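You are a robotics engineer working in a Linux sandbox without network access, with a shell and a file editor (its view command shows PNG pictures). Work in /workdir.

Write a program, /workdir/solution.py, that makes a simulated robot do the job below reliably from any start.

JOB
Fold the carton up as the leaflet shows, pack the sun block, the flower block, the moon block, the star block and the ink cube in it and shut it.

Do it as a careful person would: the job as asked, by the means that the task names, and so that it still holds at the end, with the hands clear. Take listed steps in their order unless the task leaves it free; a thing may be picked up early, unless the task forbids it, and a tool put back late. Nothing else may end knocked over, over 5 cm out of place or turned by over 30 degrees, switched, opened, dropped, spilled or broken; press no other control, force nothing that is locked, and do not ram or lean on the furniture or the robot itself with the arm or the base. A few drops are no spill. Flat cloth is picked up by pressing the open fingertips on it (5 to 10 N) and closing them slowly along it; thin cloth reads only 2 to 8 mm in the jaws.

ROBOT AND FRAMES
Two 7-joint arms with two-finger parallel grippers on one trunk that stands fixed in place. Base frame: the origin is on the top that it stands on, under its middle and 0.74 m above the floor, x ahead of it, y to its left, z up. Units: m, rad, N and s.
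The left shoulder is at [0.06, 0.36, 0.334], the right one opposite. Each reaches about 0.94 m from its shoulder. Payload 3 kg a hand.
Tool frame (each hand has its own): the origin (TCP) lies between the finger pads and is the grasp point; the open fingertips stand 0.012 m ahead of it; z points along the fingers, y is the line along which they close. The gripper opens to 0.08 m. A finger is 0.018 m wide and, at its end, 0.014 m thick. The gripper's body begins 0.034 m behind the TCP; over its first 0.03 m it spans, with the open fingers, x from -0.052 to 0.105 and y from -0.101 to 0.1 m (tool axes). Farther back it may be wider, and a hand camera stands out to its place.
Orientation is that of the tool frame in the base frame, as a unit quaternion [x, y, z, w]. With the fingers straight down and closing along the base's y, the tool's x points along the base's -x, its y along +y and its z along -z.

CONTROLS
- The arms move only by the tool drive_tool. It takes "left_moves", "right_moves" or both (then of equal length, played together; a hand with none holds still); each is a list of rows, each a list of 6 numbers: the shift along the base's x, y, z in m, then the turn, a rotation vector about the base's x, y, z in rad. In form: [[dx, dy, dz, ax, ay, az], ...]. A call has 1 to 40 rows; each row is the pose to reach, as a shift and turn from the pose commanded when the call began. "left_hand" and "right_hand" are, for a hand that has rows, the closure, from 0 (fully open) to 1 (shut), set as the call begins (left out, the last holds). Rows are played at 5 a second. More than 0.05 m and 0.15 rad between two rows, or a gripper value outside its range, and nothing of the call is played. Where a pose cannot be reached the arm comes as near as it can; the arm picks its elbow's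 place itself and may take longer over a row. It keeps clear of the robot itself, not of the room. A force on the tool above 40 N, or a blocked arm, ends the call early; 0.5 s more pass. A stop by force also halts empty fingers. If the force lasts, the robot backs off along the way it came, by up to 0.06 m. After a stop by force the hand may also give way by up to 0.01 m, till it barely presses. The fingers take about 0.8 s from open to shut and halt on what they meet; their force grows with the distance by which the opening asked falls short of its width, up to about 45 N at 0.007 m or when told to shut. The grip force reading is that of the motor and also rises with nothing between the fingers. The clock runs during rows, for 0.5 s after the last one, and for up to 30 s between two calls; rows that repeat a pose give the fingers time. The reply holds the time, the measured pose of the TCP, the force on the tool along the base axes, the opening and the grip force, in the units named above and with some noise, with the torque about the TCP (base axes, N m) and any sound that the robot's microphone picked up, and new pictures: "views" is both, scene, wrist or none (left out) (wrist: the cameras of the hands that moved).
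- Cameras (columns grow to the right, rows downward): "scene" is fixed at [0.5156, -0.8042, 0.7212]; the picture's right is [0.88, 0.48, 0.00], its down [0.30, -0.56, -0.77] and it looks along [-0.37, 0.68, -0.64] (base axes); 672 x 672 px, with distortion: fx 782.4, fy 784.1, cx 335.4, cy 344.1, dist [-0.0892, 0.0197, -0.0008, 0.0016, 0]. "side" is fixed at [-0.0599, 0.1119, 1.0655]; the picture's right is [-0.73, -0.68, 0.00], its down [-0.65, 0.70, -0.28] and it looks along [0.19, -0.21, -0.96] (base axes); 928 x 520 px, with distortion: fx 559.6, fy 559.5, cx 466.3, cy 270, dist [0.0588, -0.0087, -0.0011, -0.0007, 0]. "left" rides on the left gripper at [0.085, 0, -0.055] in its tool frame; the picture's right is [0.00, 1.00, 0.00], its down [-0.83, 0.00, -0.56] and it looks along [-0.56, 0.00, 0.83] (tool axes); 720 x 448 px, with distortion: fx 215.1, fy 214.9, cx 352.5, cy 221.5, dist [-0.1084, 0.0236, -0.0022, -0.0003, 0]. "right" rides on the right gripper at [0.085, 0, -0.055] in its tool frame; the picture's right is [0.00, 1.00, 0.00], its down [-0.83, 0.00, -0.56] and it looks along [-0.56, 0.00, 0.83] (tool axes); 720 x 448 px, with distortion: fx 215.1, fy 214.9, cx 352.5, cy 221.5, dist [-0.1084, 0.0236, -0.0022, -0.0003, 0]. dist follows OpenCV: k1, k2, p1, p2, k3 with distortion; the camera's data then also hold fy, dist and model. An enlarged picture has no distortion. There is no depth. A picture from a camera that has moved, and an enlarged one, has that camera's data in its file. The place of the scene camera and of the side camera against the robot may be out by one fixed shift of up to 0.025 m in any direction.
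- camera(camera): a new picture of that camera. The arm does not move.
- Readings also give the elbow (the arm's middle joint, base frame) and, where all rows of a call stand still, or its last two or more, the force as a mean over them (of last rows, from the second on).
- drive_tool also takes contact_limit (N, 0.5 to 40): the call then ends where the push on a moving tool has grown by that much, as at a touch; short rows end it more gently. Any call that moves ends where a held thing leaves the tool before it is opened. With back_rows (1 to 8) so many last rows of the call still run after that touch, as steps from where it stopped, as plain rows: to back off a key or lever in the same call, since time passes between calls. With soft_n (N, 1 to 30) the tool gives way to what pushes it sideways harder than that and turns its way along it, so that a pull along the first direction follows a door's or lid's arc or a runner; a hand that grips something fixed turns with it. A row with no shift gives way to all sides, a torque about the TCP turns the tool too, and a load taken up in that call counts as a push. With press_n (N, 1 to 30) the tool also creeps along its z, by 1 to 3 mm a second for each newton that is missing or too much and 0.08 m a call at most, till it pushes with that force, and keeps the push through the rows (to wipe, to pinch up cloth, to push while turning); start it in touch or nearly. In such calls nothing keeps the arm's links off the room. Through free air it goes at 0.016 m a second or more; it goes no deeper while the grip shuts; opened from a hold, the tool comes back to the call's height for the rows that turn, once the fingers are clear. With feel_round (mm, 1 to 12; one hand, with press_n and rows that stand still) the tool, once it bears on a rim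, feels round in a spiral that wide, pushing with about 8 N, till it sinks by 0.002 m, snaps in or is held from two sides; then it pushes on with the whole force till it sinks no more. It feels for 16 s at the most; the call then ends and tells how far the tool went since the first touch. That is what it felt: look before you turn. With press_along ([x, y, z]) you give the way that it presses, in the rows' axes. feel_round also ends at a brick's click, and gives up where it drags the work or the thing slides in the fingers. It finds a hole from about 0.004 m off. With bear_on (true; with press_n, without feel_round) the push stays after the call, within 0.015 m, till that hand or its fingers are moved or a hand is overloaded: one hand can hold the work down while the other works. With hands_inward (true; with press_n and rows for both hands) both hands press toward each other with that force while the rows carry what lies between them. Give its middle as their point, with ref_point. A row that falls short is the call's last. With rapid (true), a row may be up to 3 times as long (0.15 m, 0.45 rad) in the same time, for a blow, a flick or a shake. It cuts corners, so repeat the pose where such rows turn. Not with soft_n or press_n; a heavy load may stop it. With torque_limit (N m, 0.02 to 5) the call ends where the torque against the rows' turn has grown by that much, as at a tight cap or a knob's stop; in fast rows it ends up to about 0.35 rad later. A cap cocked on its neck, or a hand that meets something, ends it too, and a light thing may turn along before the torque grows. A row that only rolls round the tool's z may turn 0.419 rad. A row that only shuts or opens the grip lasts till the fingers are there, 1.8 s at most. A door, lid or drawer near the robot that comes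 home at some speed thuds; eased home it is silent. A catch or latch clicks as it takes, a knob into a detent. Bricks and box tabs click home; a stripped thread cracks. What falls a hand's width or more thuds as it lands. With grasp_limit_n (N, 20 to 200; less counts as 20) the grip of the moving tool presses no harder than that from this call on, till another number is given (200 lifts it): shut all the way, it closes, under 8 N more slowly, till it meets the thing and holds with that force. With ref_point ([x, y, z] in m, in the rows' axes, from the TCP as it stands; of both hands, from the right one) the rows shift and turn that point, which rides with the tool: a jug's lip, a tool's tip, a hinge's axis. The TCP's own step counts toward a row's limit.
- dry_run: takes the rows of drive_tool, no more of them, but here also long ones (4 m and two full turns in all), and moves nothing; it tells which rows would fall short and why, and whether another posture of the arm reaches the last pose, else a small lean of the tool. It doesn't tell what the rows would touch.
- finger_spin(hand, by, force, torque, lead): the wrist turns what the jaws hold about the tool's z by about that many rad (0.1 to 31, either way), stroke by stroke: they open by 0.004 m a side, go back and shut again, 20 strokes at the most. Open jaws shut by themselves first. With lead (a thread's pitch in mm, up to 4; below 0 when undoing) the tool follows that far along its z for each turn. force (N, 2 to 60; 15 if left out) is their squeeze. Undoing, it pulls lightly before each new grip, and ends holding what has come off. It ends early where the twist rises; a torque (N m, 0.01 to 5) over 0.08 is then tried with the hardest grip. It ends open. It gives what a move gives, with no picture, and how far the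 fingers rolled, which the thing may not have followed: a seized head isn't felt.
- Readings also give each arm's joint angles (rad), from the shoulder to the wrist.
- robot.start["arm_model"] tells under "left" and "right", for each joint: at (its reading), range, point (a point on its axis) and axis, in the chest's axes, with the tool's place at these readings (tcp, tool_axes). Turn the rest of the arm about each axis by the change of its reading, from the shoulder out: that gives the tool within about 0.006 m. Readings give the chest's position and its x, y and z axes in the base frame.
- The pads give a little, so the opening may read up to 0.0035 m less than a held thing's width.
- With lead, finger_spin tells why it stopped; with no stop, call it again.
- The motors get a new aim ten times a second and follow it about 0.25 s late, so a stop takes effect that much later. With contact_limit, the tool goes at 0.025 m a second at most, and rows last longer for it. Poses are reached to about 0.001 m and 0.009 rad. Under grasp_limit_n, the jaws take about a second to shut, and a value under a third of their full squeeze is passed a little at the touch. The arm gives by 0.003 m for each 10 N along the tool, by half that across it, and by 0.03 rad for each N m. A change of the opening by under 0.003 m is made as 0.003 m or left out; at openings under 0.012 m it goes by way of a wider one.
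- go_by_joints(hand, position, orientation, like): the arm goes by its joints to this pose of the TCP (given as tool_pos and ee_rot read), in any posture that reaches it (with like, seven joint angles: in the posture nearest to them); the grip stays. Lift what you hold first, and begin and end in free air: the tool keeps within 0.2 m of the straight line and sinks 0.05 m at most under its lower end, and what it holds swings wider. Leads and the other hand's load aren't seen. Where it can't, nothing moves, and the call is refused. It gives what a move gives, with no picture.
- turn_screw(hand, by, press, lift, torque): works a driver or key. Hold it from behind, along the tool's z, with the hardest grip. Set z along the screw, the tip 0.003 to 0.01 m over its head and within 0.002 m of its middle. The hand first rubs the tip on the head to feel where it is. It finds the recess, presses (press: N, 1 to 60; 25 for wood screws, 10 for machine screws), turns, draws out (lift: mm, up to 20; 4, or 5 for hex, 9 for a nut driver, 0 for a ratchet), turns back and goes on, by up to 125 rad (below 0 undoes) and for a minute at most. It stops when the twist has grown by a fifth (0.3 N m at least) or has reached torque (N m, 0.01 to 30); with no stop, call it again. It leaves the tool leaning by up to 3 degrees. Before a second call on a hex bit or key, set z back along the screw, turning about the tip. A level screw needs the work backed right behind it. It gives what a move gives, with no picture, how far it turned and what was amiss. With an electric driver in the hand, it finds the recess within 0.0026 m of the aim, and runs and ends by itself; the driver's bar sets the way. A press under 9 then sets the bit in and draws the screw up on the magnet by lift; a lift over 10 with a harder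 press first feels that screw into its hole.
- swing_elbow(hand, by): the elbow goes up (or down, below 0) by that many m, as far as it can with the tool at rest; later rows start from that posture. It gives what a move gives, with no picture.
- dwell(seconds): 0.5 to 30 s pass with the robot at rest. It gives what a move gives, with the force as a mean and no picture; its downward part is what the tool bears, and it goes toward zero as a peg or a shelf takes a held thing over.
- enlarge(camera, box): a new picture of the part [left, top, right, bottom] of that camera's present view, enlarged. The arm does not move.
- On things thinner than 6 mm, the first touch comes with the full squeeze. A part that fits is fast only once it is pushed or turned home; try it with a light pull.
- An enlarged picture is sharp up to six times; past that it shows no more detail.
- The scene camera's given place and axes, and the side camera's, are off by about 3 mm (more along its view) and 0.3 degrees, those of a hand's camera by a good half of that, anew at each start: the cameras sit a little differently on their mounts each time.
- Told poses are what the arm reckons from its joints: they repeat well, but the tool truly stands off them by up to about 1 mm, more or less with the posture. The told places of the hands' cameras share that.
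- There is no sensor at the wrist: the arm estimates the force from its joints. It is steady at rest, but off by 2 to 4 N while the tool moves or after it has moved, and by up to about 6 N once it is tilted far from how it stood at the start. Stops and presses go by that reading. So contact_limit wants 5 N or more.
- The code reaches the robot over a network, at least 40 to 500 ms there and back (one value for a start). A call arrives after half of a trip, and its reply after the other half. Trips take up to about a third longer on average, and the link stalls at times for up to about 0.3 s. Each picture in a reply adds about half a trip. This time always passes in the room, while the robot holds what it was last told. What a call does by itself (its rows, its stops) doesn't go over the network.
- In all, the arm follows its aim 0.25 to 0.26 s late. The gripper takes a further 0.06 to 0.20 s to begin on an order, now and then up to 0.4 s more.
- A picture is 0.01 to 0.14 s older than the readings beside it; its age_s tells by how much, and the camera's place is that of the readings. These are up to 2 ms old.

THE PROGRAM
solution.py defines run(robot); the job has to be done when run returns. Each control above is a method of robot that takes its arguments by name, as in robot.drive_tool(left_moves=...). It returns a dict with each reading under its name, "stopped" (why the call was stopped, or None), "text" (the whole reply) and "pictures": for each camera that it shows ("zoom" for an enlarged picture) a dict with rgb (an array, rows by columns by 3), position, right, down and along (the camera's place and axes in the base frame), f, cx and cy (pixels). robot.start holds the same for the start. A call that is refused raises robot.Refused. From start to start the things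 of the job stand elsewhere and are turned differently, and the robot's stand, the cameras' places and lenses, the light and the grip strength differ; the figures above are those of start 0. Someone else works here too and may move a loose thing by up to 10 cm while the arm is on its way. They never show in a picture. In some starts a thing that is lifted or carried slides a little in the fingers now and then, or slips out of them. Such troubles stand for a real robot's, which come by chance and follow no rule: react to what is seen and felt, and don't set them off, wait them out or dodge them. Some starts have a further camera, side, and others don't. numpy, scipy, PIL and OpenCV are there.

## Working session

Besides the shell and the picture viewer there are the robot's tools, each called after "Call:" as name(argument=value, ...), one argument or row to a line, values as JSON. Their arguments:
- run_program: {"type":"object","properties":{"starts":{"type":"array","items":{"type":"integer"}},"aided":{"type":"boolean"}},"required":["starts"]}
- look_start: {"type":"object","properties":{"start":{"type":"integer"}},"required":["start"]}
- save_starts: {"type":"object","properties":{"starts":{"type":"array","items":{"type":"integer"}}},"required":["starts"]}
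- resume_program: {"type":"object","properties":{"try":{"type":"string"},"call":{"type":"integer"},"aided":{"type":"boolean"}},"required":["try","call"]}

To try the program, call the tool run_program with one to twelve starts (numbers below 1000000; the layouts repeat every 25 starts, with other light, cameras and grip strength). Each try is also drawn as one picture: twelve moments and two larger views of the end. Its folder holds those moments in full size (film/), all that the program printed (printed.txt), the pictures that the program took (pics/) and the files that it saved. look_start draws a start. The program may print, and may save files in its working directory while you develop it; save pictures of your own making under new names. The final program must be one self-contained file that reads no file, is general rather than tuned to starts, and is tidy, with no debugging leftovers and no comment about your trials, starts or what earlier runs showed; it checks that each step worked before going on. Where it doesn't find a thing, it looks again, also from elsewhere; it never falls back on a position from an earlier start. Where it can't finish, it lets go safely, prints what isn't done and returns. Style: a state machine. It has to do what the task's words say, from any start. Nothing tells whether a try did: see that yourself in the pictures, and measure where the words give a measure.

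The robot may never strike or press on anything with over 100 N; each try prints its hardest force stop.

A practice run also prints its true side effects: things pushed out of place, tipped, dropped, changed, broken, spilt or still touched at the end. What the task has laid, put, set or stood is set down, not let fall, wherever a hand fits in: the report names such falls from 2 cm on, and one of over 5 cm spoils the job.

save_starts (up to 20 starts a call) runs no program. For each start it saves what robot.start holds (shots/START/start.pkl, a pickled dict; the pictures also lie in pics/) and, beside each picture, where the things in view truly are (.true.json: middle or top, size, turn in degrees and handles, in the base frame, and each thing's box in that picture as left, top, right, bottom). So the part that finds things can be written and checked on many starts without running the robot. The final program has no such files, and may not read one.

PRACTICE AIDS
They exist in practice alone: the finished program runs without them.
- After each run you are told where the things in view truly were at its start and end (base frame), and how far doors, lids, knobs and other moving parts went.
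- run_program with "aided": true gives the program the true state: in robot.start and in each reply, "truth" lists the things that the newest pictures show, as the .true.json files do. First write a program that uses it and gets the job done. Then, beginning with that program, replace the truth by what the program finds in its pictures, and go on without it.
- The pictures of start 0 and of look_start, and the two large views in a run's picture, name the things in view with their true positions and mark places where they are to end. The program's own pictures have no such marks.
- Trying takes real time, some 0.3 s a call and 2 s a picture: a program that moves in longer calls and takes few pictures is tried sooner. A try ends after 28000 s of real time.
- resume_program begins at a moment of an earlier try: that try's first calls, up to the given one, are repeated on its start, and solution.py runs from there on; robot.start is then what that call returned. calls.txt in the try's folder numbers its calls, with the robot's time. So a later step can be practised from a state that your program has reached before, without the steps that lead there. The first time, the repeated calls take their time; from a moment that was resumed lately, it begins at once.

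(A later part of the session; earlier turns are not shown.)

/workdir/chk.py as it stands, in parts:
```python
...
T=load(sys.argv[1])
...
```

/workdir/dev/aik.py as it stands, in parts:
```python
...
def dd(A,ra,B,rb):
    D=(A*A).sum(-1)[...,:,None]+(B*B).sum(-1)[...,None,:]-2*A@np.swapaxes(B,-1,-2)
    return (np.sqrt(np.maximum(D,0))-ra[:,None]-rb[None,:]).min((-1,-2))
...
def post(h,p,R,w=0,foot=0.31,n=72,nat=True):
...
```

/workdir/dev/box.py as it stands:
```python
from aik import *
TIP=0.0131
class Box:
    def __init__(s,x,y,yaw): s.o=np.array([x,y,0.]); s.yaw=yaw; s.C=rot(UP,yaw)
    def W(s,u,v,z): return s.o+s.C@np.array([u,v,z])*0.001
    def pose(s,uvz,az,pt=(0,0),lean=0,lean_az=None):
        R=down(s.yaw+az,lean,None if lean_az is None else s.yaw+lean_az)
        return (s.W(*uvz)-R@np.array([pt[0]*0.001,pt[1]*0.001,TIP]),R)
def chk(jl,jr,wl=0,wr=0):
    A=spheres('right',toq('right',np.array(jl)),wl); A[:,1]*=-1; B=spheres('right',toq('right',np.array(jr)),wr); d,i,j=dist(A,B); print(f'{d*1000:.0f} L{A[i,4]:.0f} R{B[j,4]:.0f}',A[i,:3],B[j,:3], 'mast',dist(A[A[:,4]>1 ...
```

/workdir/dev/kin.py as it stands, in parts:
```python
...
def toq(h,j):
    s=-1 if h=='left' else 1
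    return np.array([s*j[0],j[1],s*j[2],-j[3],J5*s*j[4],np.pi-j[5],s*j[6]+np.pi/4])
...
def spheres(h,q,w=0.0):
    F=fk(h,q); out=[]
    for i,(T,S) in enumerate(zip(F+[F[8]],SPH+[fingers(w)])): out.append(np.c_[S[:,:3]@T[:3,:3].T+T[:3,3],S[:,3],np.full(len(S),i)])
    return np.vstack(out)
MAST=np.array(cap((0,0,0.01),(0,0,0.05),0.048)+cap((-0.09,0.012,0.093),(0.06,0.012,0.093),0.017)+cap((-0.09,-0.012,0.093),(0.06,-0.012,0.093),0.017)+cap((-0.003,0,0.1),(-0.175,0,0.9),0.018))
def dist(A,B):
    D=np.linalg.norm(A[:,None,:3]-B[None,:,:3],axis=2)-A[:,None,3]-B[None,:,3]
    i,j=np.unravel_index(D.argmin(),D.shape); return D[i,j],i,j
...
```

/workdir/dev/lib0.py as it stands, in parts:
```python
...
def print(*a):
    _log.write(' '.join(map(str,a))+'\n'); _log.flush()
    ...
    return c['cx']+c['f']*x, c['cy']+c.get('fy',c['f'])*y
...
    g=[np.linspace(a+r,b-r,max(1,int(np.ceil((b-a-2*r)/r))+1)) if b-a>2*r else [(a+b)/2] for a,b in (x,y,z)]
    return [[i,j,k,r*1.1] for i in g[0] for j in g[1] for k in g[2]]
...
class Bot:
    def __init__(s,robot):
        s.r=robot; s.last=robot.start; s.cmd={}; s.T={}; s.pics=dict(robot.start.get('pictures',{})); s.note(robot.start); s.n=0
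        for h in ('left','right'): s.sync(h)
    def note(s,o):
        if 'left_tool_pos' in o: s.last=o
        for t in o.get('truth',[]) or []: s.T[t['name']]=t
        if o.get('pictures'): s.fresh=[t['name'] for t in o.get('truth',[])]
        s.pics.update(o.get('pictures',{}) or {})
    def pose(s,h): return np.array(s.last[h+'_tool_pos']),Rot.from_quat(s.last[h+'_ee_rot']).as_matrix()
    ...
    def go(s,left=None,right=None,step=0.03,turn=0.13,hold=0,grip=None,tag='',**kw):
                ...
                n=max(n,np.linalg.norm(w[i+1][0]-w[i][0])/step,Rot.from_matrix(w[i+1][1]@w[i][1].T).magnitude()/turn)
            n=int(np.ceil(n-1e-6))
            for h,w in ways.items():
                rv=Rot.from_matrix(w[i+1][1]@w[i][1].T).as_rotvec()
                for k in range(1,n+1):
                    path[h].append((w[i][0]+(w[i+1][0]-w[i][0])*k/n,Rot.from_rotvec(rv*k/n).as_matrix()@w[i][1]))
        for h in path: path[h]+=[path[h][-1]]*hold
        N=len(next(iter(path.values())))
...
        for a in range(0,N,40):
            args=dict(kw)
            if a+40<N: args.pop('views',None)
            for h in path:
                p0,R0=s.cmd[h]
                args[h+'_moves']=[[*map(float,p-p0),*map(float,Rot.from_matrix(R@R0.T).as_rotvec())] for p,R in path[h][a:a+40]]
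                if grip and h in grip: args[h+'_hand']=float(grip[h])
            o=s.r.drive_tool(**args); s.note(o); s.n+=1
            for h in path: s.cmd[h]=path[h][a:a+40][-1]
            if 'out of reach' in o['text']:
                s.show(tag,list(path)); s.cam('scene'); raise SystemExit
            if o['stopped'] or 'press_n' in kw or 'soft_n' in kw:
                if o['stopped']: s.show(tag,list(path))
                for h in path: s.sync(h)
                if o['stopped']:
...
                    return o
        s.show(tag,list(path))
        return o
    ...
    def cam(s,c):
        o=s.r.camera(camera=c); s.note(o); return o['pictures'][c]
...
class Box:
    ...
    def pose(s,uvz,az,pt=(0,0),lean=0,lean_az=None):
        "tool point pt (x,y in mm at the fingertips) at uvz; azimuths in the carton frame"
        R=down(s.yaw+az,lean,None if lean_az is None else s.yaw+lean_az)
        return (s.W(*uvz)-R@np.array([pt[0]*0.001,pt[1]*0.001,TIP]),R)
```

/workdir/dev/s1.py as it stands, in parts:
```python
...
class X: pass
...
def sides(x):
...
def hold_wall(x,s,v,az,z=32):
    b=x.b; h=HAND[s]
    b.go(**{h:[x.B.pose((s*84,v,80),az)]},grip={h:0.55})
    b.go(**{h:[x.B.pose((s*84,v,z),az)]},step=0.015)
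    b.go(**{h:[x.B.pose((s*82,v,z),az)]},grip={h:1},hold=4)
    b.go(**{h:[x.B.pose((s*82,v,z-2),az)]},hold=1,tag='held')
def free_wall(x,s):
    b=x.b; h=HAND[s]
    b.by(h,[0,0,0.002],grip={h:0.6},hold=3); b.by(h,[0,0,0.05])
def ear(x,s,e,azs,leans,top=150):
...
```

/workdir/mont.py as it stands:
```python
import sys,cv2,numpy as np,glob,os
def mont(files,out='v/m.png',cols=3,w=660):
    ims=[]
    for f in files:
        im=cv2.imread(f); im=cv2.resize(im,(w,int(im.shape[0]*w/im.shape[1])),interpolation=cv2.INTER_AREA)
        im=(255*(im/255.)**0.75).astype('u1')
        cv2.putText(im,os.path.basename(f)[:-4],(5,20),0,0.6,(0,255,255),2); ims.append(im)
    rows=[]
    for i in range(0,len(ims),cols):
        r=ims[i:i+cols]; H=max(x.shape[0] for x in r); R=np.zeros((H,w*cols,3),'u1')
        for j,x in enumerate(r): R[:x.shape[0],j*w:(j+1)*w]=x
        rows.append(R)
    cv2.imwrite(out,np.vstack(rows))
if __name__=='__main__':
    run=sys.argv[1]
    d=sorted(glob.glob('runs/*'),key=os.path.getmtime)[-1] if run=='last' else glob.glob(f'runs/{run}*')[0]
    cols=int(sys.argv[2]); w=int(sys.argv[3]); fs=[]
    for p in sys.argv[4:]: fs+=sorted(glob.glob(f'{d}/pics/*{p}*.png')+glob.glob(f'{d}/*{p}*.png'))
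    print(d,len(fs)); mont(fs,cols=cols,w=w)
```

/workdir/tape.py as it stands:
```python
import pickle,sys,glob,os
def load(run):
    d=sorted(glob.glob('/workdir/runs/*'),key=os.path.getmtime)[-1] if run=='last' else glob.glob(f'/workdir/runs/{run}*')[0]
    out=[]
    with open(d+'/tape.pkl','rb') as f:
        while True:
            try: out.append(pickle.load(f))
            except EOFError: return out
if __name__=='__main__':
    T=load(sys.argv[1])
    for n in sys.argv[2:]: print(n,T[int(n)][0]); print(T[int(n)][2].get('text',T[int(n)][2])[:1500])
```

Call:
resume_program(
  try="031_start20",
  call=30,
  aided=true,
)

```text
start 20: the program ran to its end; ended at 119 s after 18 calls; force stops 1, the hardest at 43 N; side effects: gift box left side is still touched; picture: runs/032_start20/film.png
truly, at the start (base frame, m): carton middle [0.244, -0.093, 0.002], turned -165.0 degrees; sun block middle [0.041, 0.163, 0.014], turned -95.0 degrees; carton inside top [0.245, -0.095, 0.003], turned -165.0 degrees; flower block middle [0.102, 0.158, 0.014], turned -95.0 degrees; moon block middle [0.223, 0.149, 0.014], turned -95.0 degrees; star block middle [0.284, 0.144, 0.014], turned -95.0 degrees; ink cube middle [0.162, 0.153, 0.014], turned -95.0 degrees; box folding leaflet middle [0.515, -0.046, 0.133], turned -88.0 degrees; yellow t-shirt middle [0.481, 0.35, 0.036], its own corners (two of the hem, then the upper outer ends) [[0.402, 0.345, 0.005], [0.474, 0.353, 0.005], [0.53, 0.251, 0.005], [0.426, 0.426, 0.005]], the middle of its top edge [0.565, 0.327, 0.009], 20% lying open; blue basket middle [0.478, 0.34, 0.04], turned -90.0 degrees; carton left side middle [0.347, -0.066, 0.002], turned to -0.0 degrees (shut 90.0, open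 0.0); carton left front ear middle [0.322, 0.028, 0.002], turned to -0.0 degrees (shut 90.0, open 0.0); carton left back ear middle [0.371, -0.159, 0.002], turned to 0.0 degrees (shut 90.0, open 0.0); order tray middle [0.162, 0.153, 0.005], turned -5.0 degrees
truly, at the end (base frame, m): carton middle [0.243, -0.137, 0.002], turned -179.0 degrees; sun block middle [0.041, 0.163, 0.014], turned -95.0 degrees; carton inside top [0.243, -0.139, 0.003], turned -179.0 degrees; flower block middle [0.102, 0.158, 0.014], turned -95.0 degrees; moon block middle [0.223, 0.149, 0.014], turned -95.0 degrees; star block middle [0.284, 0.144, 0.014], turned -95.0 degrees; ink cube middle [0.162, 0.153, 0.014], turned -95.0 degrees; carton left side middle [0.325, -0.135, 0.026], turned to 87.0 degrees (shut 90.0, open 0.0); carton left front ear middle [0.324, -0.038, 0.026], turned to -1.0 degrees (shut 90.0, open 0.0); carton right side middle [0.157, -0.139, 0.026], turned to 79.7 degrees (shut 90.0, open 0.0); carton right front ear middle [0.184, -0.067, 0.031], turned to 84.6 degrees (shut 90.0, open 0.0); carton front wall middle [0.241, -0.041, 0.002], turned to 0.1 degrees (shut 90.0, open 0.0); carton wall top middle [0.24, -0.013, 0.002], turned to 0.4 degrees (shut 90.0, open 0.0); carton left back ear middle [0.328, -0.231, 0.026], turned to -1.0 degrees (shut 90.0, open 0.0); carton inner wall middle [0.239, 0.015, 0.002], turned to -0.0 degrees (shut 90.0, open 0.0); carton right back ear middle [0.158, -0.235, 0.026], turned to -1.2 degrees (shut 90.0, open 0.0)
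truly, parts that move: carton left side turns from 90 (shut) to 0 (open) degrees: -0 at the start, -0 to 103 on the way, 87 at the end; carton left front ear turns from 90 (shut) to 0 (open) degrees: -0 at the start, -1 to -0 on the way, -1 at the end; carton left back ear turns from 90 (shut) to 0 (open) degrees: 0 at the start, -1 to 0 on the way, -1 at the end; carton right side turns from 90 (shut) to 0 (open) degrees: 16.6 at the start, 16 to 135.3 on the way, 79.7 at the end; carton right back ear turns from 90 (shut) to 0 (open) degrees: 0 at the start, -1.2 to 0 on the way, -1.2 at the end; carton right front ear turns from 90 (shut) to 0 (open) degrees: -0 at the start, -1.2 to 142.9 on the way, 84.6 at the end; carton back wall turns from 90 (shut) to 0 (open) degrees: -0 at the start, -0 to 0.1 on the way, 0.1 at the end; carton front wall turns from 90 (shut) to 0 (open) degrees: 0 at the start, 0 to 0.1 on the way, 0.1 at the end
```

```bash
cd /workdir; ./lg; cat runs/031*/calls.txt | tail -5
```

```text
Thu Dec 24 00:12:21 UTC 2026
/workdir/runs/032_start20
=== live from here
[held] #30 t=80.0 
   r p=322 -180 45 e=-0.4 -0.1 2.0 F=-0 -1 9 op=2
[] #31 t=82.1 
   l p=133 -27 87 e=0.2 0.0 -0.3 F=-1 0 1 op=0
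[] #32 t=83.3 
   l p=133 -27 43 e=0.3 -0.2 0.1 F=1 1 -0 op=0
[ear 90] #33 t=88.7 
   l p=198 -56 43 e=0.0 -0.3 0.5 F=-0 1 -1 op=0
   carton [0.241, -0.134, 0.002] 180.0 0 {'ls': 90.5, 'lfe': -1.0, 'lbe': -1.0, 'rs': 90.8, 'rfe': 91.5}
[ear top] #35 t=91.2 
   l p=197 -92 43 e=0.4 -0.4 0.4 F=1 -0 3 op=0
   carton [0.24, -0.134, 0.002] -180.0 0 {'ls': 90.2, 'lfe': -1.0, 'lbe': -1.0, 'rs': 86.8, 'rfe': 142.8}
[ear off] #38 t=106.1 
   l p=187 -29 87 e=-0.1 0.3 -0.2 F=0 1 -1 op=0
   carton [0.24, -0.134, 0.002] -180.0 0 {'ls': 90.1, 'lfe': -1.0, 'lbe': -1.0, 'rs': 79.8, 'rfe': 84.7}
[] #40 t=108.1 
   l p=130 -105 113 e=0.1 0.3 0.2 F=-0 0 -1 op=0
[] #41 t=109.5 
   r p=322 -180 45 e=-0.1 -0.1 0.0 F=1 -0 -0 op=32
[] #42 t=112.1 
   r p=322 -181 95 e=0.1 -1.2 0.1 F=-0 -0 -0 op=32
[] #43 t=114.0 STOP stopped in row 4 (left hand): the force on the tool passed its limit at 43 N (the readings are from after the 
   r p=325 -107 90 e=0.9 -17.1 -3.5 F=0 0 1 op=36
[] #44 t=115.5 
   r p=327 -92 45 e=3.2 -2.4 0.3 F=9 -10 7 op=36
[] #45 t=117.1 
   r p=325 -92 45 e=3.4 -2.2 -0.1 F=12 -10 8 op=3
[held] #46 t=118.1 
   r p=326 -92 45 e=3.6 -2.2 1.8 F=10 -11 13 op=2
[] #47 t=119.0 
   l p=127 -96 103 e=2.4 147.2 15.4 F=-13 19 -2 op=0 q=1.8 0.2 -0.4 2.6 0.2 0.4 -0.1
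    ['left hand out of reach, approached as far as the arm can: row 1 (row 1: the arm would meet the other arm; short by 0.019 m and 0.0 rad)']
26 72.6 s drive_tool
27 75.9 s drive_tool
28 77.3 s drive_tool
29 78.9 s drive_tool
30 80.0 s drive_tool
```

```bash
cd /workdir; python3 - <<'E'
s=open('dev/lib0.py').read()
s=s.replace("class Bot:",'''def _grid(x,y,z,r):
    g=[np.linspace(a+r,b-r,max(1,int(np.ceil((b-a-2*r)/r))+1)) if b-a>2*r else [(a+b)/2] for a,b in (x,y,z)]
    return [[i,j,k,r*1.1] for i in g[0] for j in g[1] for k in g[2]]
HS=np.array(_grid((-.024,.024),(-.102,.102),(-.1,-.034),.016)+_grid((-.054,-.022),(-.02,.02),(-.09,-.04),.015)+[[.085,0,-.055,.022],[.055,0,-.085,.012]]+[[0,0,z,.046] for z in (-.13,-.16,-.19,-.22,-.25)])
def hand_gap(a,b):
    A=a[0]+HS[:,:3]@a[1].T; B=b[0]+HS[:,:3]@b[1].T
    return (np.linalg.norm(A[:,None]-B[None],axis=2)-HS[:,3,None]-HS[None,:,3]).min()
class Bot:''')
s=s.replace("""        for a in range(0,N,40):
""","""        gaps=[hand_gap(*[path[h][i] if h in path else s.cmd[h] for h in ('left','right')]) for i in range(N)]
        if min(gaps)<0.015: print('   hand gap',round(min(gaps)*1000),'at row',int(np.argmin(gaps)),'of',N)
        if min(gaps)<0.001 and not getattr(s,'daring',0): s.cam('scene'); raise SystemExit
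        for a in range(0,N,40):
""")
s=s.replace("if o['stopped']: return o","if o['stopped']:\n                    if 'passed its limit at' in o['stopped'] and 'contact_limit' not in kw: s.cam('scene'); raise SystemExit\n                    return o")
open('dev/lib0.py','w').write(s)
E
cat > dev/s2.py <<'E'
def ears(x):
    b=x.b; B=x.B
    b.go(right=B.pose((-108,-108,80),0),left=B.pose((100,45,80),-20))
    hold_wall(x,1,45,-90)
    ear(x,-1,-1,[0]*4,[0,10,22,25])
    free_wall(x,1)
    b.go(left=B.pose((108,108,80),-90),right=B.pose((-84,-80,80),-45))
    hold_wall(x,-1,-45,-90)
    ear(x,1,1,[270]*4,[0,10,22,25])
    free_wall(x,-1)
    b.go(left=[B.pose((115,100,80),-90)],right=[B.pose((-108,-30,90),0,(0,0),15,180)])
    b.go(left=[B.pose((115,20,80),-60),B.pose((84,-45,80),-90)],right=[B.pose((-108,40,90),0,(0,0),15,180),B.pose((-108,108,80),30)])
    hold_wall(x,1,-45,-90)
    ear(x,-1,1,[90]*4,[0]*4)
    free_wall(x,1)
    b.go(left=B.pose((108,-108,80),-150))
    hold_wall(x,-1,45,90)
    ear(x,1,-1,[180,180,270,270],[0,0,0,0])
E
cat > dev/e17.py <<'E'
def run(robot):
    x=X(); x.r=robot; b=x.b=Bot(robot)
    sides(x); ears(x)
    b.cam('scene')
E
./mk e17 032 25
```

```text
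ok ('/workdir/runs/032_start20/tape.pkl',25)
```

Call:
resume_program(
  try="032_start20",
  call=25,
  aided=true,
)

```text
start 20: the program ran to its end; ended at 70 s after 2 calls; force stops 0; side effects: none; picture: runs/033_start20/film.png
truly, at the start (base frame, m): carton middle [0.244, -0.093, 0.002], turned -165.0 degrees; sun block middle [0.041, 0.163, 0.014], turned -95.0 degrees; carton inside top [0.245, -0.095, 0.003], turned -165.0 degrees; flower block middle [0.102, 0.158, 0.014], turned -95.0 degrees; moon block middle [0.223, 0.149, 0.014], turned -95.0 degrees; star block middle [0.284, 0.144, 0.014], turned -95.0 degrees; ink cube middle [0.162, 0.153, 0.014], turned -95.0 degrees; box folding leaflet middle [0.515, -0.046, 0.133], turned -88.0 degrees; yellow t-shirt middle [0.481, 0.35, 0.036], its own corners (two of the hem, then the upper outer ends) [[0.402, 0.345, 0.005], [0.474, 0.353, 0.005], [0.53, 0.251, 0.005], [0.426, 0.426, 0.005]], the middle of its top edge [0.565, 0.327, 0.009], 20% lying open; blue basket middle [0.478, 0.34, 0.04], turned -90.0 degrees; carton left side middle [0.347, -0.066, 0.002], turned to -0.0 degrees (shut 90.0, open 0.0); carton left front ear middle [0.322, 0.028, 0.002], turned to -0.0 degrees (shut 90.0, open 0.0); carton left back ear middle [0.371, -0.159, 0.002], turned to 0.0 degrees (shut 90.0, open 0.0); order tray middle [0.162, 0.153, 0.005], turned -5.0 degrees
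truly, at the end (base frame, m): carton middle [0.241, -0.135, 0.002], turned -180.0 degrees; sun block middle [0.041, 0.163, 0.014], turned -95.0 degrees; carton inside top [0.241, -0.136, 0.003], turned -180.0 degrees; flower block middle [0.102, 0.158, 0.014], turned -95.0 degrees; moon block middle [0.223, 0.149, 0.014], turned -95.0 degrees; star block middle [0.284, 0.144, 0.014], turned -95.0 degrees; ink cube middle [0.162, 0.153, 0.014], turned -95.0 degrees; carton left front ear middle [0.326, -0.037, 0.026], turned to -1.0 degrees (shut 90.0, open 0.0); carton right side middle [0.155, -0.135, 0.026], turned to 80.1 degrees (shut 90.0, open 0.0); carton right back ear middle [0.154, -0.231, 0.026], turned to -1.2 degrees (shut 90.0, open 0.0); carton left side middle [0.326, -0.134, 0.026], turned to 81.5 degrees (shut 90.0, open 0.0); carton front wall middle [0.24, -0.038, 0.002], turned to 0.0 degrees (shut 90.0, open 0.0); carton wall top middle [0.24, -0.011, 0.002], turned to -0.0 degrees (shut 90.0, open 0.0); carton right front ear middle [0.154, -0.037, 0.026], turned to -1.2 degrees (shut 90.0, open 0.0); carton back wall middle [0.241, -0.231, 0.002], turned to -0.0 degrees (shut 90.0, open 0.0); carton inner wall middle [0.24, 0.017, 0.002], turned to -0.0 degrees (shut 90.0, open 0.0)
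truly, parts that move: carton left side turns from 90 (shut) to 0 (open) degrees: -0 at the start, -0 to 103 on the way, 81.5 at the end; carton left front ear turns from 90 (shut) to 0 (open) degrees: -0 at the start, -1 to -0 on the way, -1 at the end; carton left back ear turns from 90 (shut) to 0 (open) degrees: 0 at the start, -1 to 0 on the way, -1 at the end; carton right side turns from 90 (shut) to 0 (open) degrees: 16.6 at the start, 16 to 135.3 on the way, 80.1 at the end; carton right back ear turns from 90 (shut) to 0 (open) degrees: 0 at the start, -1.2 to 0 on the way, -1.2 at the end; carton right front ear turns from 90 (shut) to 0 (open) degrees: -0 at the start, -1.2 to -0 on the way, -1.2 at the end; carton back wall turns from 90 (shut) to 0 (open) degrees: -0 at the start, -0 to -0 on the way, -0 at the end; carton front wall turns from 90 (shut) to 0 (open) degrees: 0 at the start, 0 to 0 on the way, 0 at the end
```

```bash
cd /workdir; ./lg
```

```text
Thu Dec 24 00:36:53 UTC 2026
/workdir/runs/033_start20
=== live from here
   carton [0.241, -0.135, 0.002] -180.0 0 {'ls': 81.5, 'lfe': -1.0, 'lbe': -1.0, 'rs': 80.1, 'rbe': -1.2, 'rfe': -1.2}
[] #26 t=69.8 
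   l p=136 -170 93 e=-4.2 10.1 0.3 F=1 0 -1 op=48 q=1.7 0.4 -0.2 2.3 0.2 0.5 1.1
   r p=348 -53 93 e=0.3 -25.9 -0.4 F=0 -1 1 op=48 q=0.4 0.2 0.4 2.6 -0.1 0.4 0.9
    ["left hand out of reach, approached as far as the arm can: row 4 (row 4: the arm would meet the robot's body; short by 0.006 m and 0.087 rad)"]
```

```bash
cd /workdir; cat chk.py; python3 chk.py 033 26 24 11; cd dev; cat > t3.py <<'E'
import sys,pickle,glob
from box import *
f=open(glob.glob('../runs/033*')[0]+'/tape.pkl','rb'); T=[]
while 1:
    try: T.append(pickle.load(f))
    except EOFError: break
for n in (3,8,24,26):
    o=T[n][2]; jl=o['left_joint angles']; jr=o['right_joint angles']
    A=spheres('right',toq('right',np.array(jl)),0.048); A[:,1]*=-1; B=spheres('right',toq('right',np.array(jr)),0.048)
    for L in (0,1,2):
        d,i,j=dist(A,B[B[:,4]==L]); print(n,'R link',L,round(d*1000),A[i])
    d,i,j=dist(A[A[:,4]>1],MAST); print(n,'mast',round(d*1000),A[A[:,4]>1][i],MAST[j],jl)
E
python3 t3.py
```

```text
import sys; sys.path.insert(0,'/workdir/dev')
from box import *
from tape import load
T=load(sys.argv[1])
for n in sys.argv[2:]:
    o=T[int(n)][2]; print(n,o['left_joint angles'],o['right_joint angles']); chk(o['left_joint angles'],o['right_joint angles'],o['left_opening'],o['right_opening'])
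26 [1.66, 0.382, -0.218, 2.269, 0.169, 0.508, 1.108] [0.403, 0.164, 0.382, 2.639, -0.106, 0.38, 0.885]
17 L6 R5 [ 0.121 -0.083  0.3  ] [ 0.233 -0.074  0.32 ] mast 0.051
24 [1.714, 0.354, -0.262, 2.325, 0.199, 0.482, 1.293] [0.215, 0.052, 0.375, 2.765, 0.173, 0.478, 0.435]
47 L6 R5 [ 0.132 -0.154  0.338] [ 0.266 -0.126  0.349] mast 0.04
11 [1.721, 0.541, -0.188, 2.288, 0.314, 0.332, 1.26] [0.532, 0.162, 0.079, 2.878, -0.129, 0.105, 0.74]
15 L6 R5 [ 0.102 -0.154  0.264] [ 0.213 -0.155  0.259] mast 0.02
3 R link 0 58 [ 0.13  -0.23   0.067  0.022  8.   ]
3 R link 1 81 [ 0.128 -0.218  0.113  0.028  8.   ]
3 R link 2 86 [ 0.11  -0.15   0.258  0.046  6.   ]
3 mast 23 [ 0.009 -0.049  0.348  0.04   5.   ] [-0.053  0.     0.332  0.018] [1.752, 0.559, -0.225, 2.29, 0.382, 0.325, 1.461]
8 R link 0 42 [ 0.102 -0.237  0.08   0.022  8.   ]
8 R link 1 63 [ 0.107 -0.225  0.126  0.028  8.   ]
8 R link 2 85 [ 0.116 -0.155  0.271  0.046  6.   ]
8 mast 32 [ 0.007 -0.062  0.345  0.038  5.   ] [-0.053  0.     0.332  0.018] [1.656, 0.518, -0.136, 2.286, 0.372, 0.365, 1.183]
24 R link 0 65 [ 0.13  -0.236  0.147  0.022  8.   ]
24 R link 1 63 [ 0.13  -0.236  0.16   0.022  8.   ]
24 R link 2 56 [ 0.132 -0.154  0.338  0.046  6.   ]
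24 mast 40 [ 0.015 -0.053  0.38   0.035  5.   ] [-0.06   0.     0.363  0.018] [1.714, 0.354, -0.262, 2.325, 0.199, 0.482, 1.293]
26 R link 0 49 [ 0.118 -0.25   0.147  0.022  8.   ]
26 R link 1 46 [ 0.118 -0.25   0.16   0.022  8.   ]
26 R link 2 58 [ 0.136 -0.17   0.338  0.046  6.   ]
26 mast 51 [ 0.02  -0.065  0.379  0.035  5.   ] [-0.06   0.     0.363  0.018] [1.66, 0.382, -0.218, 2.269, 0.169, 0.508, 1.108]
```

```bash
cd /workdir; python3 mont.py 033 2 800 scene; ls runs/033*/pics
```

```text
runs/033_start20 1
036_zoom.json
036_zoom.png
039_scene.json
039_scene.png
```

View /workdir/runs/033_start20/film.png

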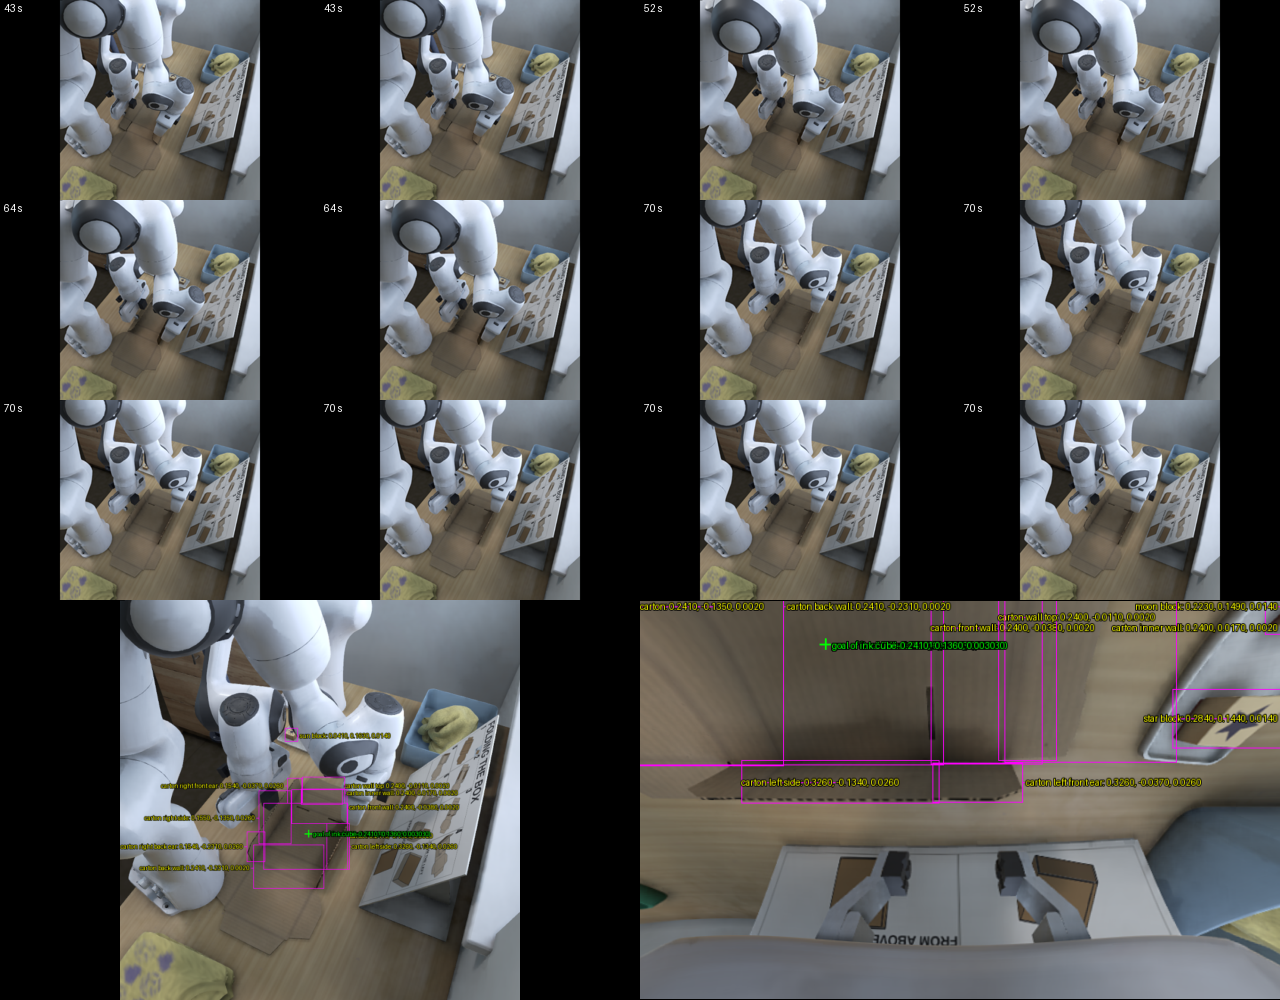

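```bash
cd /workdir/dev; cat > rob.py <<'E'
from box import *
_cache={}
def nat(h,p,R,w=0,foot=0.42,j3=(-0.25,0.0,0.35)):
    "postures at several elbow swivels"
    a=post(h,p,R,w,foot,n=200)
    if a is None: return None
    k=[]
    for t in j3:
        d=np.abs(a['Q'][:,2]-t)+(a['Q'][:,1]<-0.9)*9; i=d.argmin()
        if d[i]<0.2: k.append(i)
    if len(k)<2: return None
    return dict(s=a['s'][k],Q=a['Q'][k],P=a['P'][k],r=a['r'],L=a['L'],c={n:v[k] for n,v in a['c'].items()})
def two(A,B):
    if A is None or B is None: return -0.099
    ma=A['L']>=2; mb=B['L']>=1
    D=dd(A['P'][:,None,ma],A['r'][ma],B['P'][None,:,mb],B['r'][mb])
    return min(np.median(D),np.median(A['s']),np.median(B['s']))
def ear(B,s,e,phi,az,lean=0,la=0,r=42):
    a=np.radians(phi); d=np.array([-s*np.sin(a),e*np.cos(a)]); n=np.array([s*np.cos(a),e*np.sin(a)])
    p=np.array([s*84,e*68])+r*d+13*n
    return B.pose((*p,32),az,(0,0),lean,la)
E
cat > t4.py <<'E'
from rob import *
import sys,time
B=Box(*map(float,sys.argv[1:4]))
ORI=[(az,l,la) for az in range(0,360,45) for l,la in [(0,0)]+[(20,a) for a in range(0,360,45)]]
def study(name,wh,s,e,holders):
    hh='left' if wh=='right' else 'right'
    W={o:[nat(wh,*ear(B,s,e,p,*o)) for p in (0,70,145)] for o in ORI}
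    for hn,Hs in holders.items():
        res=[]
        for hz,H in Hs:
            if H is None or np.median(H['s'])<0.015: continue
            for o,w in W.items():
                if any(x is None or np.median(x['s'])<0.01 for x in w): continue
                sc=[two(x,H) if wh=='left' else two(H,x) for x in w]; res.append((round(min(sc)*1000)-0.1*o[1],hz,o,[round(x*1000) for x in sc]))
        res.sort(key=lambda x:-x[0]); print(name,wh,hn,[r[1:] for r in res[:3]],flush=True)
def H(h,uvz,azs=(0,90,180,270)): return [(az,nat(h,*B.pose(uvz,az))) for az in azs]
RH={'lid':H('right',(-40,170,3)),'far+45':H('right',(-82,50,32),(90,270))}
LH={'flap':H('left',(0,-150,3)),'near-45':H('left',(82,-50,32),(90,270)),'far-45':H('left',(-82,-50,32),(90,270))}
study('near-front','left',1,-1,RH); study('far-front','left',-1,-1,RH)
study('far-back','right',-1,1,LH); study('near-back','right',1,1,LH)
study('near-back','left',1,1,{'far-45':H('right',(-82,-50,32),(90,270)),'far+45':RH['far+45']})
study('far-front','right',-1,-1,{'near-45':LH['near-45'],'near+45':H('left',(82,50,32),(90,270))})
E
(time python3 t4.py 0.25 -0.115 180) > /tmp/a.txt 2>&1 & (python3 t4.py 0.26 0 180 > /tmp/b.txt 2>&1); wait; cat /tmp/a.txt /tmp/b.txt
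```

```text
near-front left lid []
near-front left far+45 [(90, (180, 20, 270), [21, 43, 15]), (90, (225, 20, 270), [28, 43, 13]), (270, (225, 20, 270), [22, 22, 13])]
far-front left lid []
far-front left far+45 [(90, (270, 20, 315), [43, 43, 18]), (90, (315, 20, 315), [43, 43, 8]), (90, (270, 0, 0), [30, 37, -7])]
far-back right flap [(270, (0, 20, 135), [53, 41, 56]), (270, (0, 20, 180), [46, 50, 41]), (270, (0, 20, 225), [53, 53, 40])]
far-back right near-45 [(90, (0, 20, 135), [19, 19, 19]), (90, (135, 20, 135), [19, 19, 19]), (270, (0, 20, 135), [19, 19, 19])]
far-back right far-45 [(270, (90, 0, 0), [30, 18, -7]), (270, (45, 0, 0), [33, 25, -13]), (270, (225, 0, 0), [33, 12, -15])]
near-back right flap []
near-back right near-45 []
near-back right far-45 []
near-back left far-45 [(270, (270, 20, 0), [-10, -31, -36]), (270, (225, 20, 0), [-10, -32, -37]), (90, (225, 20, 0), [12, -26, -43])]
near-back left far+45 [(270, (225, 20, 0), [-4, -32, -29]), (90, (225, 20, 0), [-8, -33, -27]), (90, (270, 20, 0), [-8, -34, -37])]
far-front right near-45 [(90, (225, 20, 180), [19, 9, -1]), (270, (225, 20, 180), [19, 9, -1]), (90, (45, 20, 135), [11, -13, -18])]
far-front right near+45 [(90, (0, 20, 180), [46, 29, 22]), (270, (0, 20, 180), [46, 30, 22]), (90, (225, 20, 180), [20, 28, 23])]

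real	0m19.131s
user	0m18.693s
sys	0m0.224s
near-front left lid [(90, (0, 20, 135), [40, 40, 40]), (90, (180, 20, 90), [40, 40, 40]), (90, (180, 20, 135), [40, 40, 40])]
near-front left far+45 [(90, (270, 0, 0), [22, 32, 7]), (90, (315, 0, 0), [21, 32, 7]), (90, (90, 0, 0), [22, 16, 5])]
far-front left lid [(90, (0, 0, 0), [40, 40, 40]), (90, (45, 0, 0), [40, 40, 40]), (90, (135, 0, 0), [40, 40, 40])]
far-front left far+45 [(90, (270, 20, 315), [33, 22, 18]), (90, (315, 20, 315), [33, 22, 8]), (90, (270, 0, 0), [22, 34, -7])]
far-back right flap [(270, (0, 0, 0), [37, 37, 37]), (270, (45, 0, 0), [37, 37, 37]), (270, (135, 0, 0), [37, 37, 37])]
far-back right near-45 []
far-back right far-45 [(270, (90, 20, 45), [33, 22, 18]), (270, (45, 20, 45), [33, 22, 8]), (270, (90, 0, 0), [21, 34, -7])]
near-back right flap [(270, (90, 20, 225), [37, 37, 37]), (270, (135, 20, 225), [37, 37, 37]), (270, (45, 20, 180), [36, 37, 37])]
near-back right near-45 []
near-back right far-45 [(270, (45, 0, 0), [21, 32, 7]), (270, (90, 0, 0), [22, 32, 7]), (270, (270, 0, 0), [22, 16, 5])]
near-back left far-45 [(90, (135, 20, 45), [24, -14, -39]), (90, (0, 20, 45), [23, -15, -40]), (90, (90, 20, 45), [23, -14, -40])]
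near-back left far+45 [(270, (0, 20, 45), [8, -34, -35]), (270, (135, 20, 45), [8, -33, -35]), (270, (225, 20, 45), [8, -35, -35])]
far-front right near-45 []
far-front right near+45 []
```

```bash
cd /workdir; python3 - <<'E'
import json,glob
for f in sorted(glob.glob('shots/20/pics/*.true.json')):
    for t in (lambda d:d if isinstance(d,list) else d.get('things',d))(json.load(open(f))):
        if t['name'] in('order tray','blue basket','box folding leaflet','sun block','ink cube'): print(f[-22:],t)
E
ls shots/20/pics; cd dev; sed -i 's/^RH=.*/RH={"lid":H("right",(-40,170,3)),"lid2":H("right",(-50,150,3)),"back":H("right",(0,110,3))}/; /^study(.near-back.,.left/,$d' t4.py; sed -i "s/^LH=.*/LH={'flap':H('left',(0,-150,3))}/; s/foot=0.42/foot=0.43/" t4.py rob.py; (python3 t4.py 0.26 -0.07 180 > /tmp/a.txt 2>&1) & (python3 t4.py 0.26 -0.04 180 > /tmp/b.txt 2>&1); wait; cat /tmp/a.txt /tmp/b.txt
```

```text
ics/000_left.true.json {'name': 'sun block', 'centre': [0.041, 0.163, 0.014], 'size': [0.03, 0.03, 0.02], 'yaw': -95.0, 'tilt': 0, 'foot_top_z': [0.004, 0.024]}
ics/000_left.true.json {'name': 'ink cube', 'centre': [0.162, 0.153, 0.014], 'size': [0.031, 0.031, 0.02], 'yaw': -95.0, 'tilt': 0, 'foot_top_z': [0.004, 0.024], 'box': [66, -96, 151, -12]}
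ics/000_left.true.json {'name': 'box folding leaflet', 'centre': [0.515, -0.046, 0.133], 'size': [0.42, 0.193, 0.265], 'yaw': -88.0, 'tilt': 0, 'foot_top_z': [0.0, 0.265], 'box': [-734, 133, 238, 531]}
ics/000_left.true.json {'name': 'blue basket', 'centre': [0.478, 0.34, 0.04], 'size': [0.29, 0.22, 0.08], 'yaw': -90.0, 'tilt': 0, 'foot_top_z': [0.0, 0.08], 'box': [200, 143, 408, 274]}
ics/000_left.true.json {'name': 'order tray', 'centre': [0.162, 0.153, 0.005], 'size': [0.31, 0.075, 0.01], 'yaw': -5.0, 'tilt': 0, 'foot_top_z': [0.0, 0.01], 'box': [-20, -211, 202, 119]}
cs/000_right.true.json {'name': 'sun block', 'centre': [0.041, 0.163, 0.014], 'size': [0.03, 0.03, 0.02], 'yaw': -95.0, 'tilt': 0, 'foot_top_z': [0.004, 0.024]}
cs/000_right.true.json {'name': 'ink cube', 'centre': [0.162, 0.153, 0.014], 'size': [0.031, 0.031, 0.02], 'yaw': -95.0, 'tilt': 0, 'foot_top_z': [0.004, 0.024]}
cs/000_right.true.json {'name': 'box folding leaflet', 'centre': [0.515, -0.046, 0.133], 'size': [0.42, 0.193, 0.265], 'yaw': -88.0, 'tilt': 0, 'foot_top_z': [0.0, 0.265], 'box': [-1040, -460, 726, 213]}
cs/000_right.true.json {'name': 'blue basket', 'centre': [0.478, 0.34, 0.04], 'size': [0.29, 0.22, 0.08], 'yaw': -90.0, 'tilt': 0, 'foot_top_z': [0.0, 0.08], 'box': [497, -838, 2040, 141]}
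cs/000_right.true.json {'name': 'order tray', 'centre': [0.162, 0.153, 0.005], 'size': [0.31, 0.075, 0.01], 'yaw': -5.0, 'tilt': 0, 'foot_top_z': [0.0, 0.01]}
cs/000_scene.true.json {'name': 'sun block', 'centre': [0.041, 0.163, 0.014], 'size': [0.03, 0.03, 0.02], 'yaw': -95.0, 'tilt': 0, 'foot_top_z': [0.004, 0.024], 'box': [277, 215, 300, 237]}
cs/000_scene.true.json {'name': 'ink cube', 'centre': [0.162, 0.153, 0.014], 'size': [0.031, 0.031, 0.02], 'yaw': -95.0, 'tilt': 0, 'foot_top_z': [0.004, 0.024], 'box': [336, 237, 360, 261]}
cs/000_scene.true.json {'name': 'box folding leaflet', 'centre': [0.515, -0.046, 0.133], 'size': [0.42, 0.193, 0.265], 'yaw': -88.0, 'tilt': 0, 'foot_top_z': [0.0, 0.265], 'box': [401, 191, 637, 577]}
cs/000_scene.true.json {'name': 'blue basket', 'centre': [0.478, 0.34, 0.04], 'size': [0.29, 0.22, 0.08], 'yaw': -90.0, 'tilt': 0, 'foot_top_z': [0.0, 0.08], 'box': [470, 148, 634, 285]}
cs/000_scene.true.json {'name': 'order tray', 'centre': [0.162, 0.153, 0.005], 'size': [0.31, 0.075, 0.01], 'yaw': -5.0, 'tilt': 0, 'foot_top_z': [0.0, 0.01], 'box': [264, 211, 437, 299]}
ics/000_side.true.json {'name': 'sun block', 'centre': [0.041, 0.163, 0.014], 'size': [0.03, 0.03, 0.02], 'yaw': -95.0, 'tilt': 0, 'foot_top_z': [0.004, 0.024]}
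ics/000_side.true.json {'name': 'ink cube', 'centre': [0.162, 0.153, 0.014], 'size': [0.031, 0.031, 0.02], 'yaw': -95.0, 'tilt': 0, 'foot_top_z': [0.004, 0.024], 'box': [434, 285, 446, 295]}
ics/000_side.true.json {'name': 'box folding leaflet', 'centre': [0.515, -0.046, 0.133], 'size': [0.42, 0.193, 0.265], 'yaw': -88.0, 'tilt': 0, 'foot_top_z': [0.0, 0.265], 'box': [513, 200, 631, 335]}
ics/000_side.true.json {'name': 'blue basket', 'centre': [0.478, 0.34, 0.04], 'size': [0.29, 0.22, 0.08], 'yaw': -90.0, 'tilt': 0, 'foot_top_z': [0.0, 0.08], 'box': [484, 224, 532, 249]}
ics/000_side.true.json {'name': 'order tray', 'centre': [0.162, 0.153, 0.005], 'size': [0.31, 0.075, 0.01], 'yaw': -5.0, 'tilt': 0, 'foot_top_z': [0.0, 0.01], 'box': [418, 282, 470, 301]}
000_left.json
000_left.png
000_left.true.json
000_right.json
000_right.png
000_right.true.json
000_scene.json
000_scene.png
000_scene.true.json
000_side.json
000_side.png
000_side.true.json
near-front left lid [(270, (180, 0, 0), [16, 16, 16]), (270, (225, 0, 0), [16, 16, 16]), (270, (0, 20, 180), [16, 16, 16])]
near-front left lid2 [(270, (180, 0, 0), [35, 36, 36]), (270, (180, 20, 180), [36, 36, 36]), (270, (315, 20, 180), [35, 36, 36])]
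near-front left back [(270, (0, 20, 270), [14, 15, 15]), (270, (90, 20, 270), [14, 15, 15]), (270, (180, 20, 270), [14, 15, 15])]
far-front left lid [(270, (45, 0, 0), [16, 16, 16]), (270, (135, 0, 0), [16, 16, 16]), (270, (225, 0, 0), [16, 16, 16])]
far-front left lid2 [(270, (135, 0, 0), [36, 36, 35]), (270, (315, 0, 0), [36, 36, 35]), (270, (45, 0, 0), [36, 36, 34])]
far-front left back [(270, (90, 0, 0), [15, 15, 15]), (270, (270, 0, 0), [15, 15, 15]), (270, (0, 20, 180), [15, 15, 15])]
far-back right flap [(270, (0, 20, 135), [53, 57, 58]), (90, (0, 20, 135), [53, 57, 46]), (270, (0, 20, 180), [46, 58, 50])]
near-back right flap []
near-front left lid [(0, (180, 0, 0), [23, 23, 23]), (0, (225, 0, 0), [23, 23, 23]), (90, (180, 0, 0), [23, 23, 23])]
near-front left lid2 [(0, (270, 20, 180), [39, 39, 39]), (90, (0, 20, 180), [39, 39, 39]), (90, (180, 20, 135), [39, 39, 39])]
near-front left back [(90, (270, 20, 180), [37, 37, 37]), (90, (315, 20, 180), [35, 37, 37]), (90, (270, 0, 0), [21, 37, 31])]
far-front left lid [(0, (45, 0, 0), [23, 23, 23]), (0, (135, 0, 0), [23, 23, 23]), (0, (225, 0, 0), [23, 23, 23])]
far-front left lid2 [(90, (45, 0, 0), [39, 39, 39]), (90, (135, 0, 0), [39, 39, 39]), (90, (225, 0, 0), [39, 39, 39])]
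far-front left back [(90, (225, 0, 0), [37, 37, 37]), (90, (270, 20, 315), [37, 37, 37]), (90, (225, 20, 315), [37, 36, 37])]
far-back right flap [(270, (0, 20, 135), [53, 58, 58]), (90, (135, 0, 0), [49, 45, 46]), (270, (45, 0, 0), [49, 45, 55])]
near-back right flap [(270, (45, 20, 225), [23, 46, 38]), (270, (45, 20, 270), [23, 43, 23]), (270, (90, 20, 225), [23, 46, 38])]
```

```bash
cd /workdir; python3 - <<'E'
import sys; from mont import mont; import glob
fs=[f for s in (20,3,7) for f in sorted(glob.glob(f'shots/{s}/pics/*.png')) if 'scene' in f or 'side' in f]
print(fs); mont(fs,cols=3,w=600)
E
```

```text
['shots/20/pics/000_scene.png', 'shots/20/pics/000_side.png', 'shots/3/pics/000_scene.png', 'shots/3/pics/000_side.png', 'shots/7/pics/000_scene.png', 'shots/7/pics/000_side.png']
```

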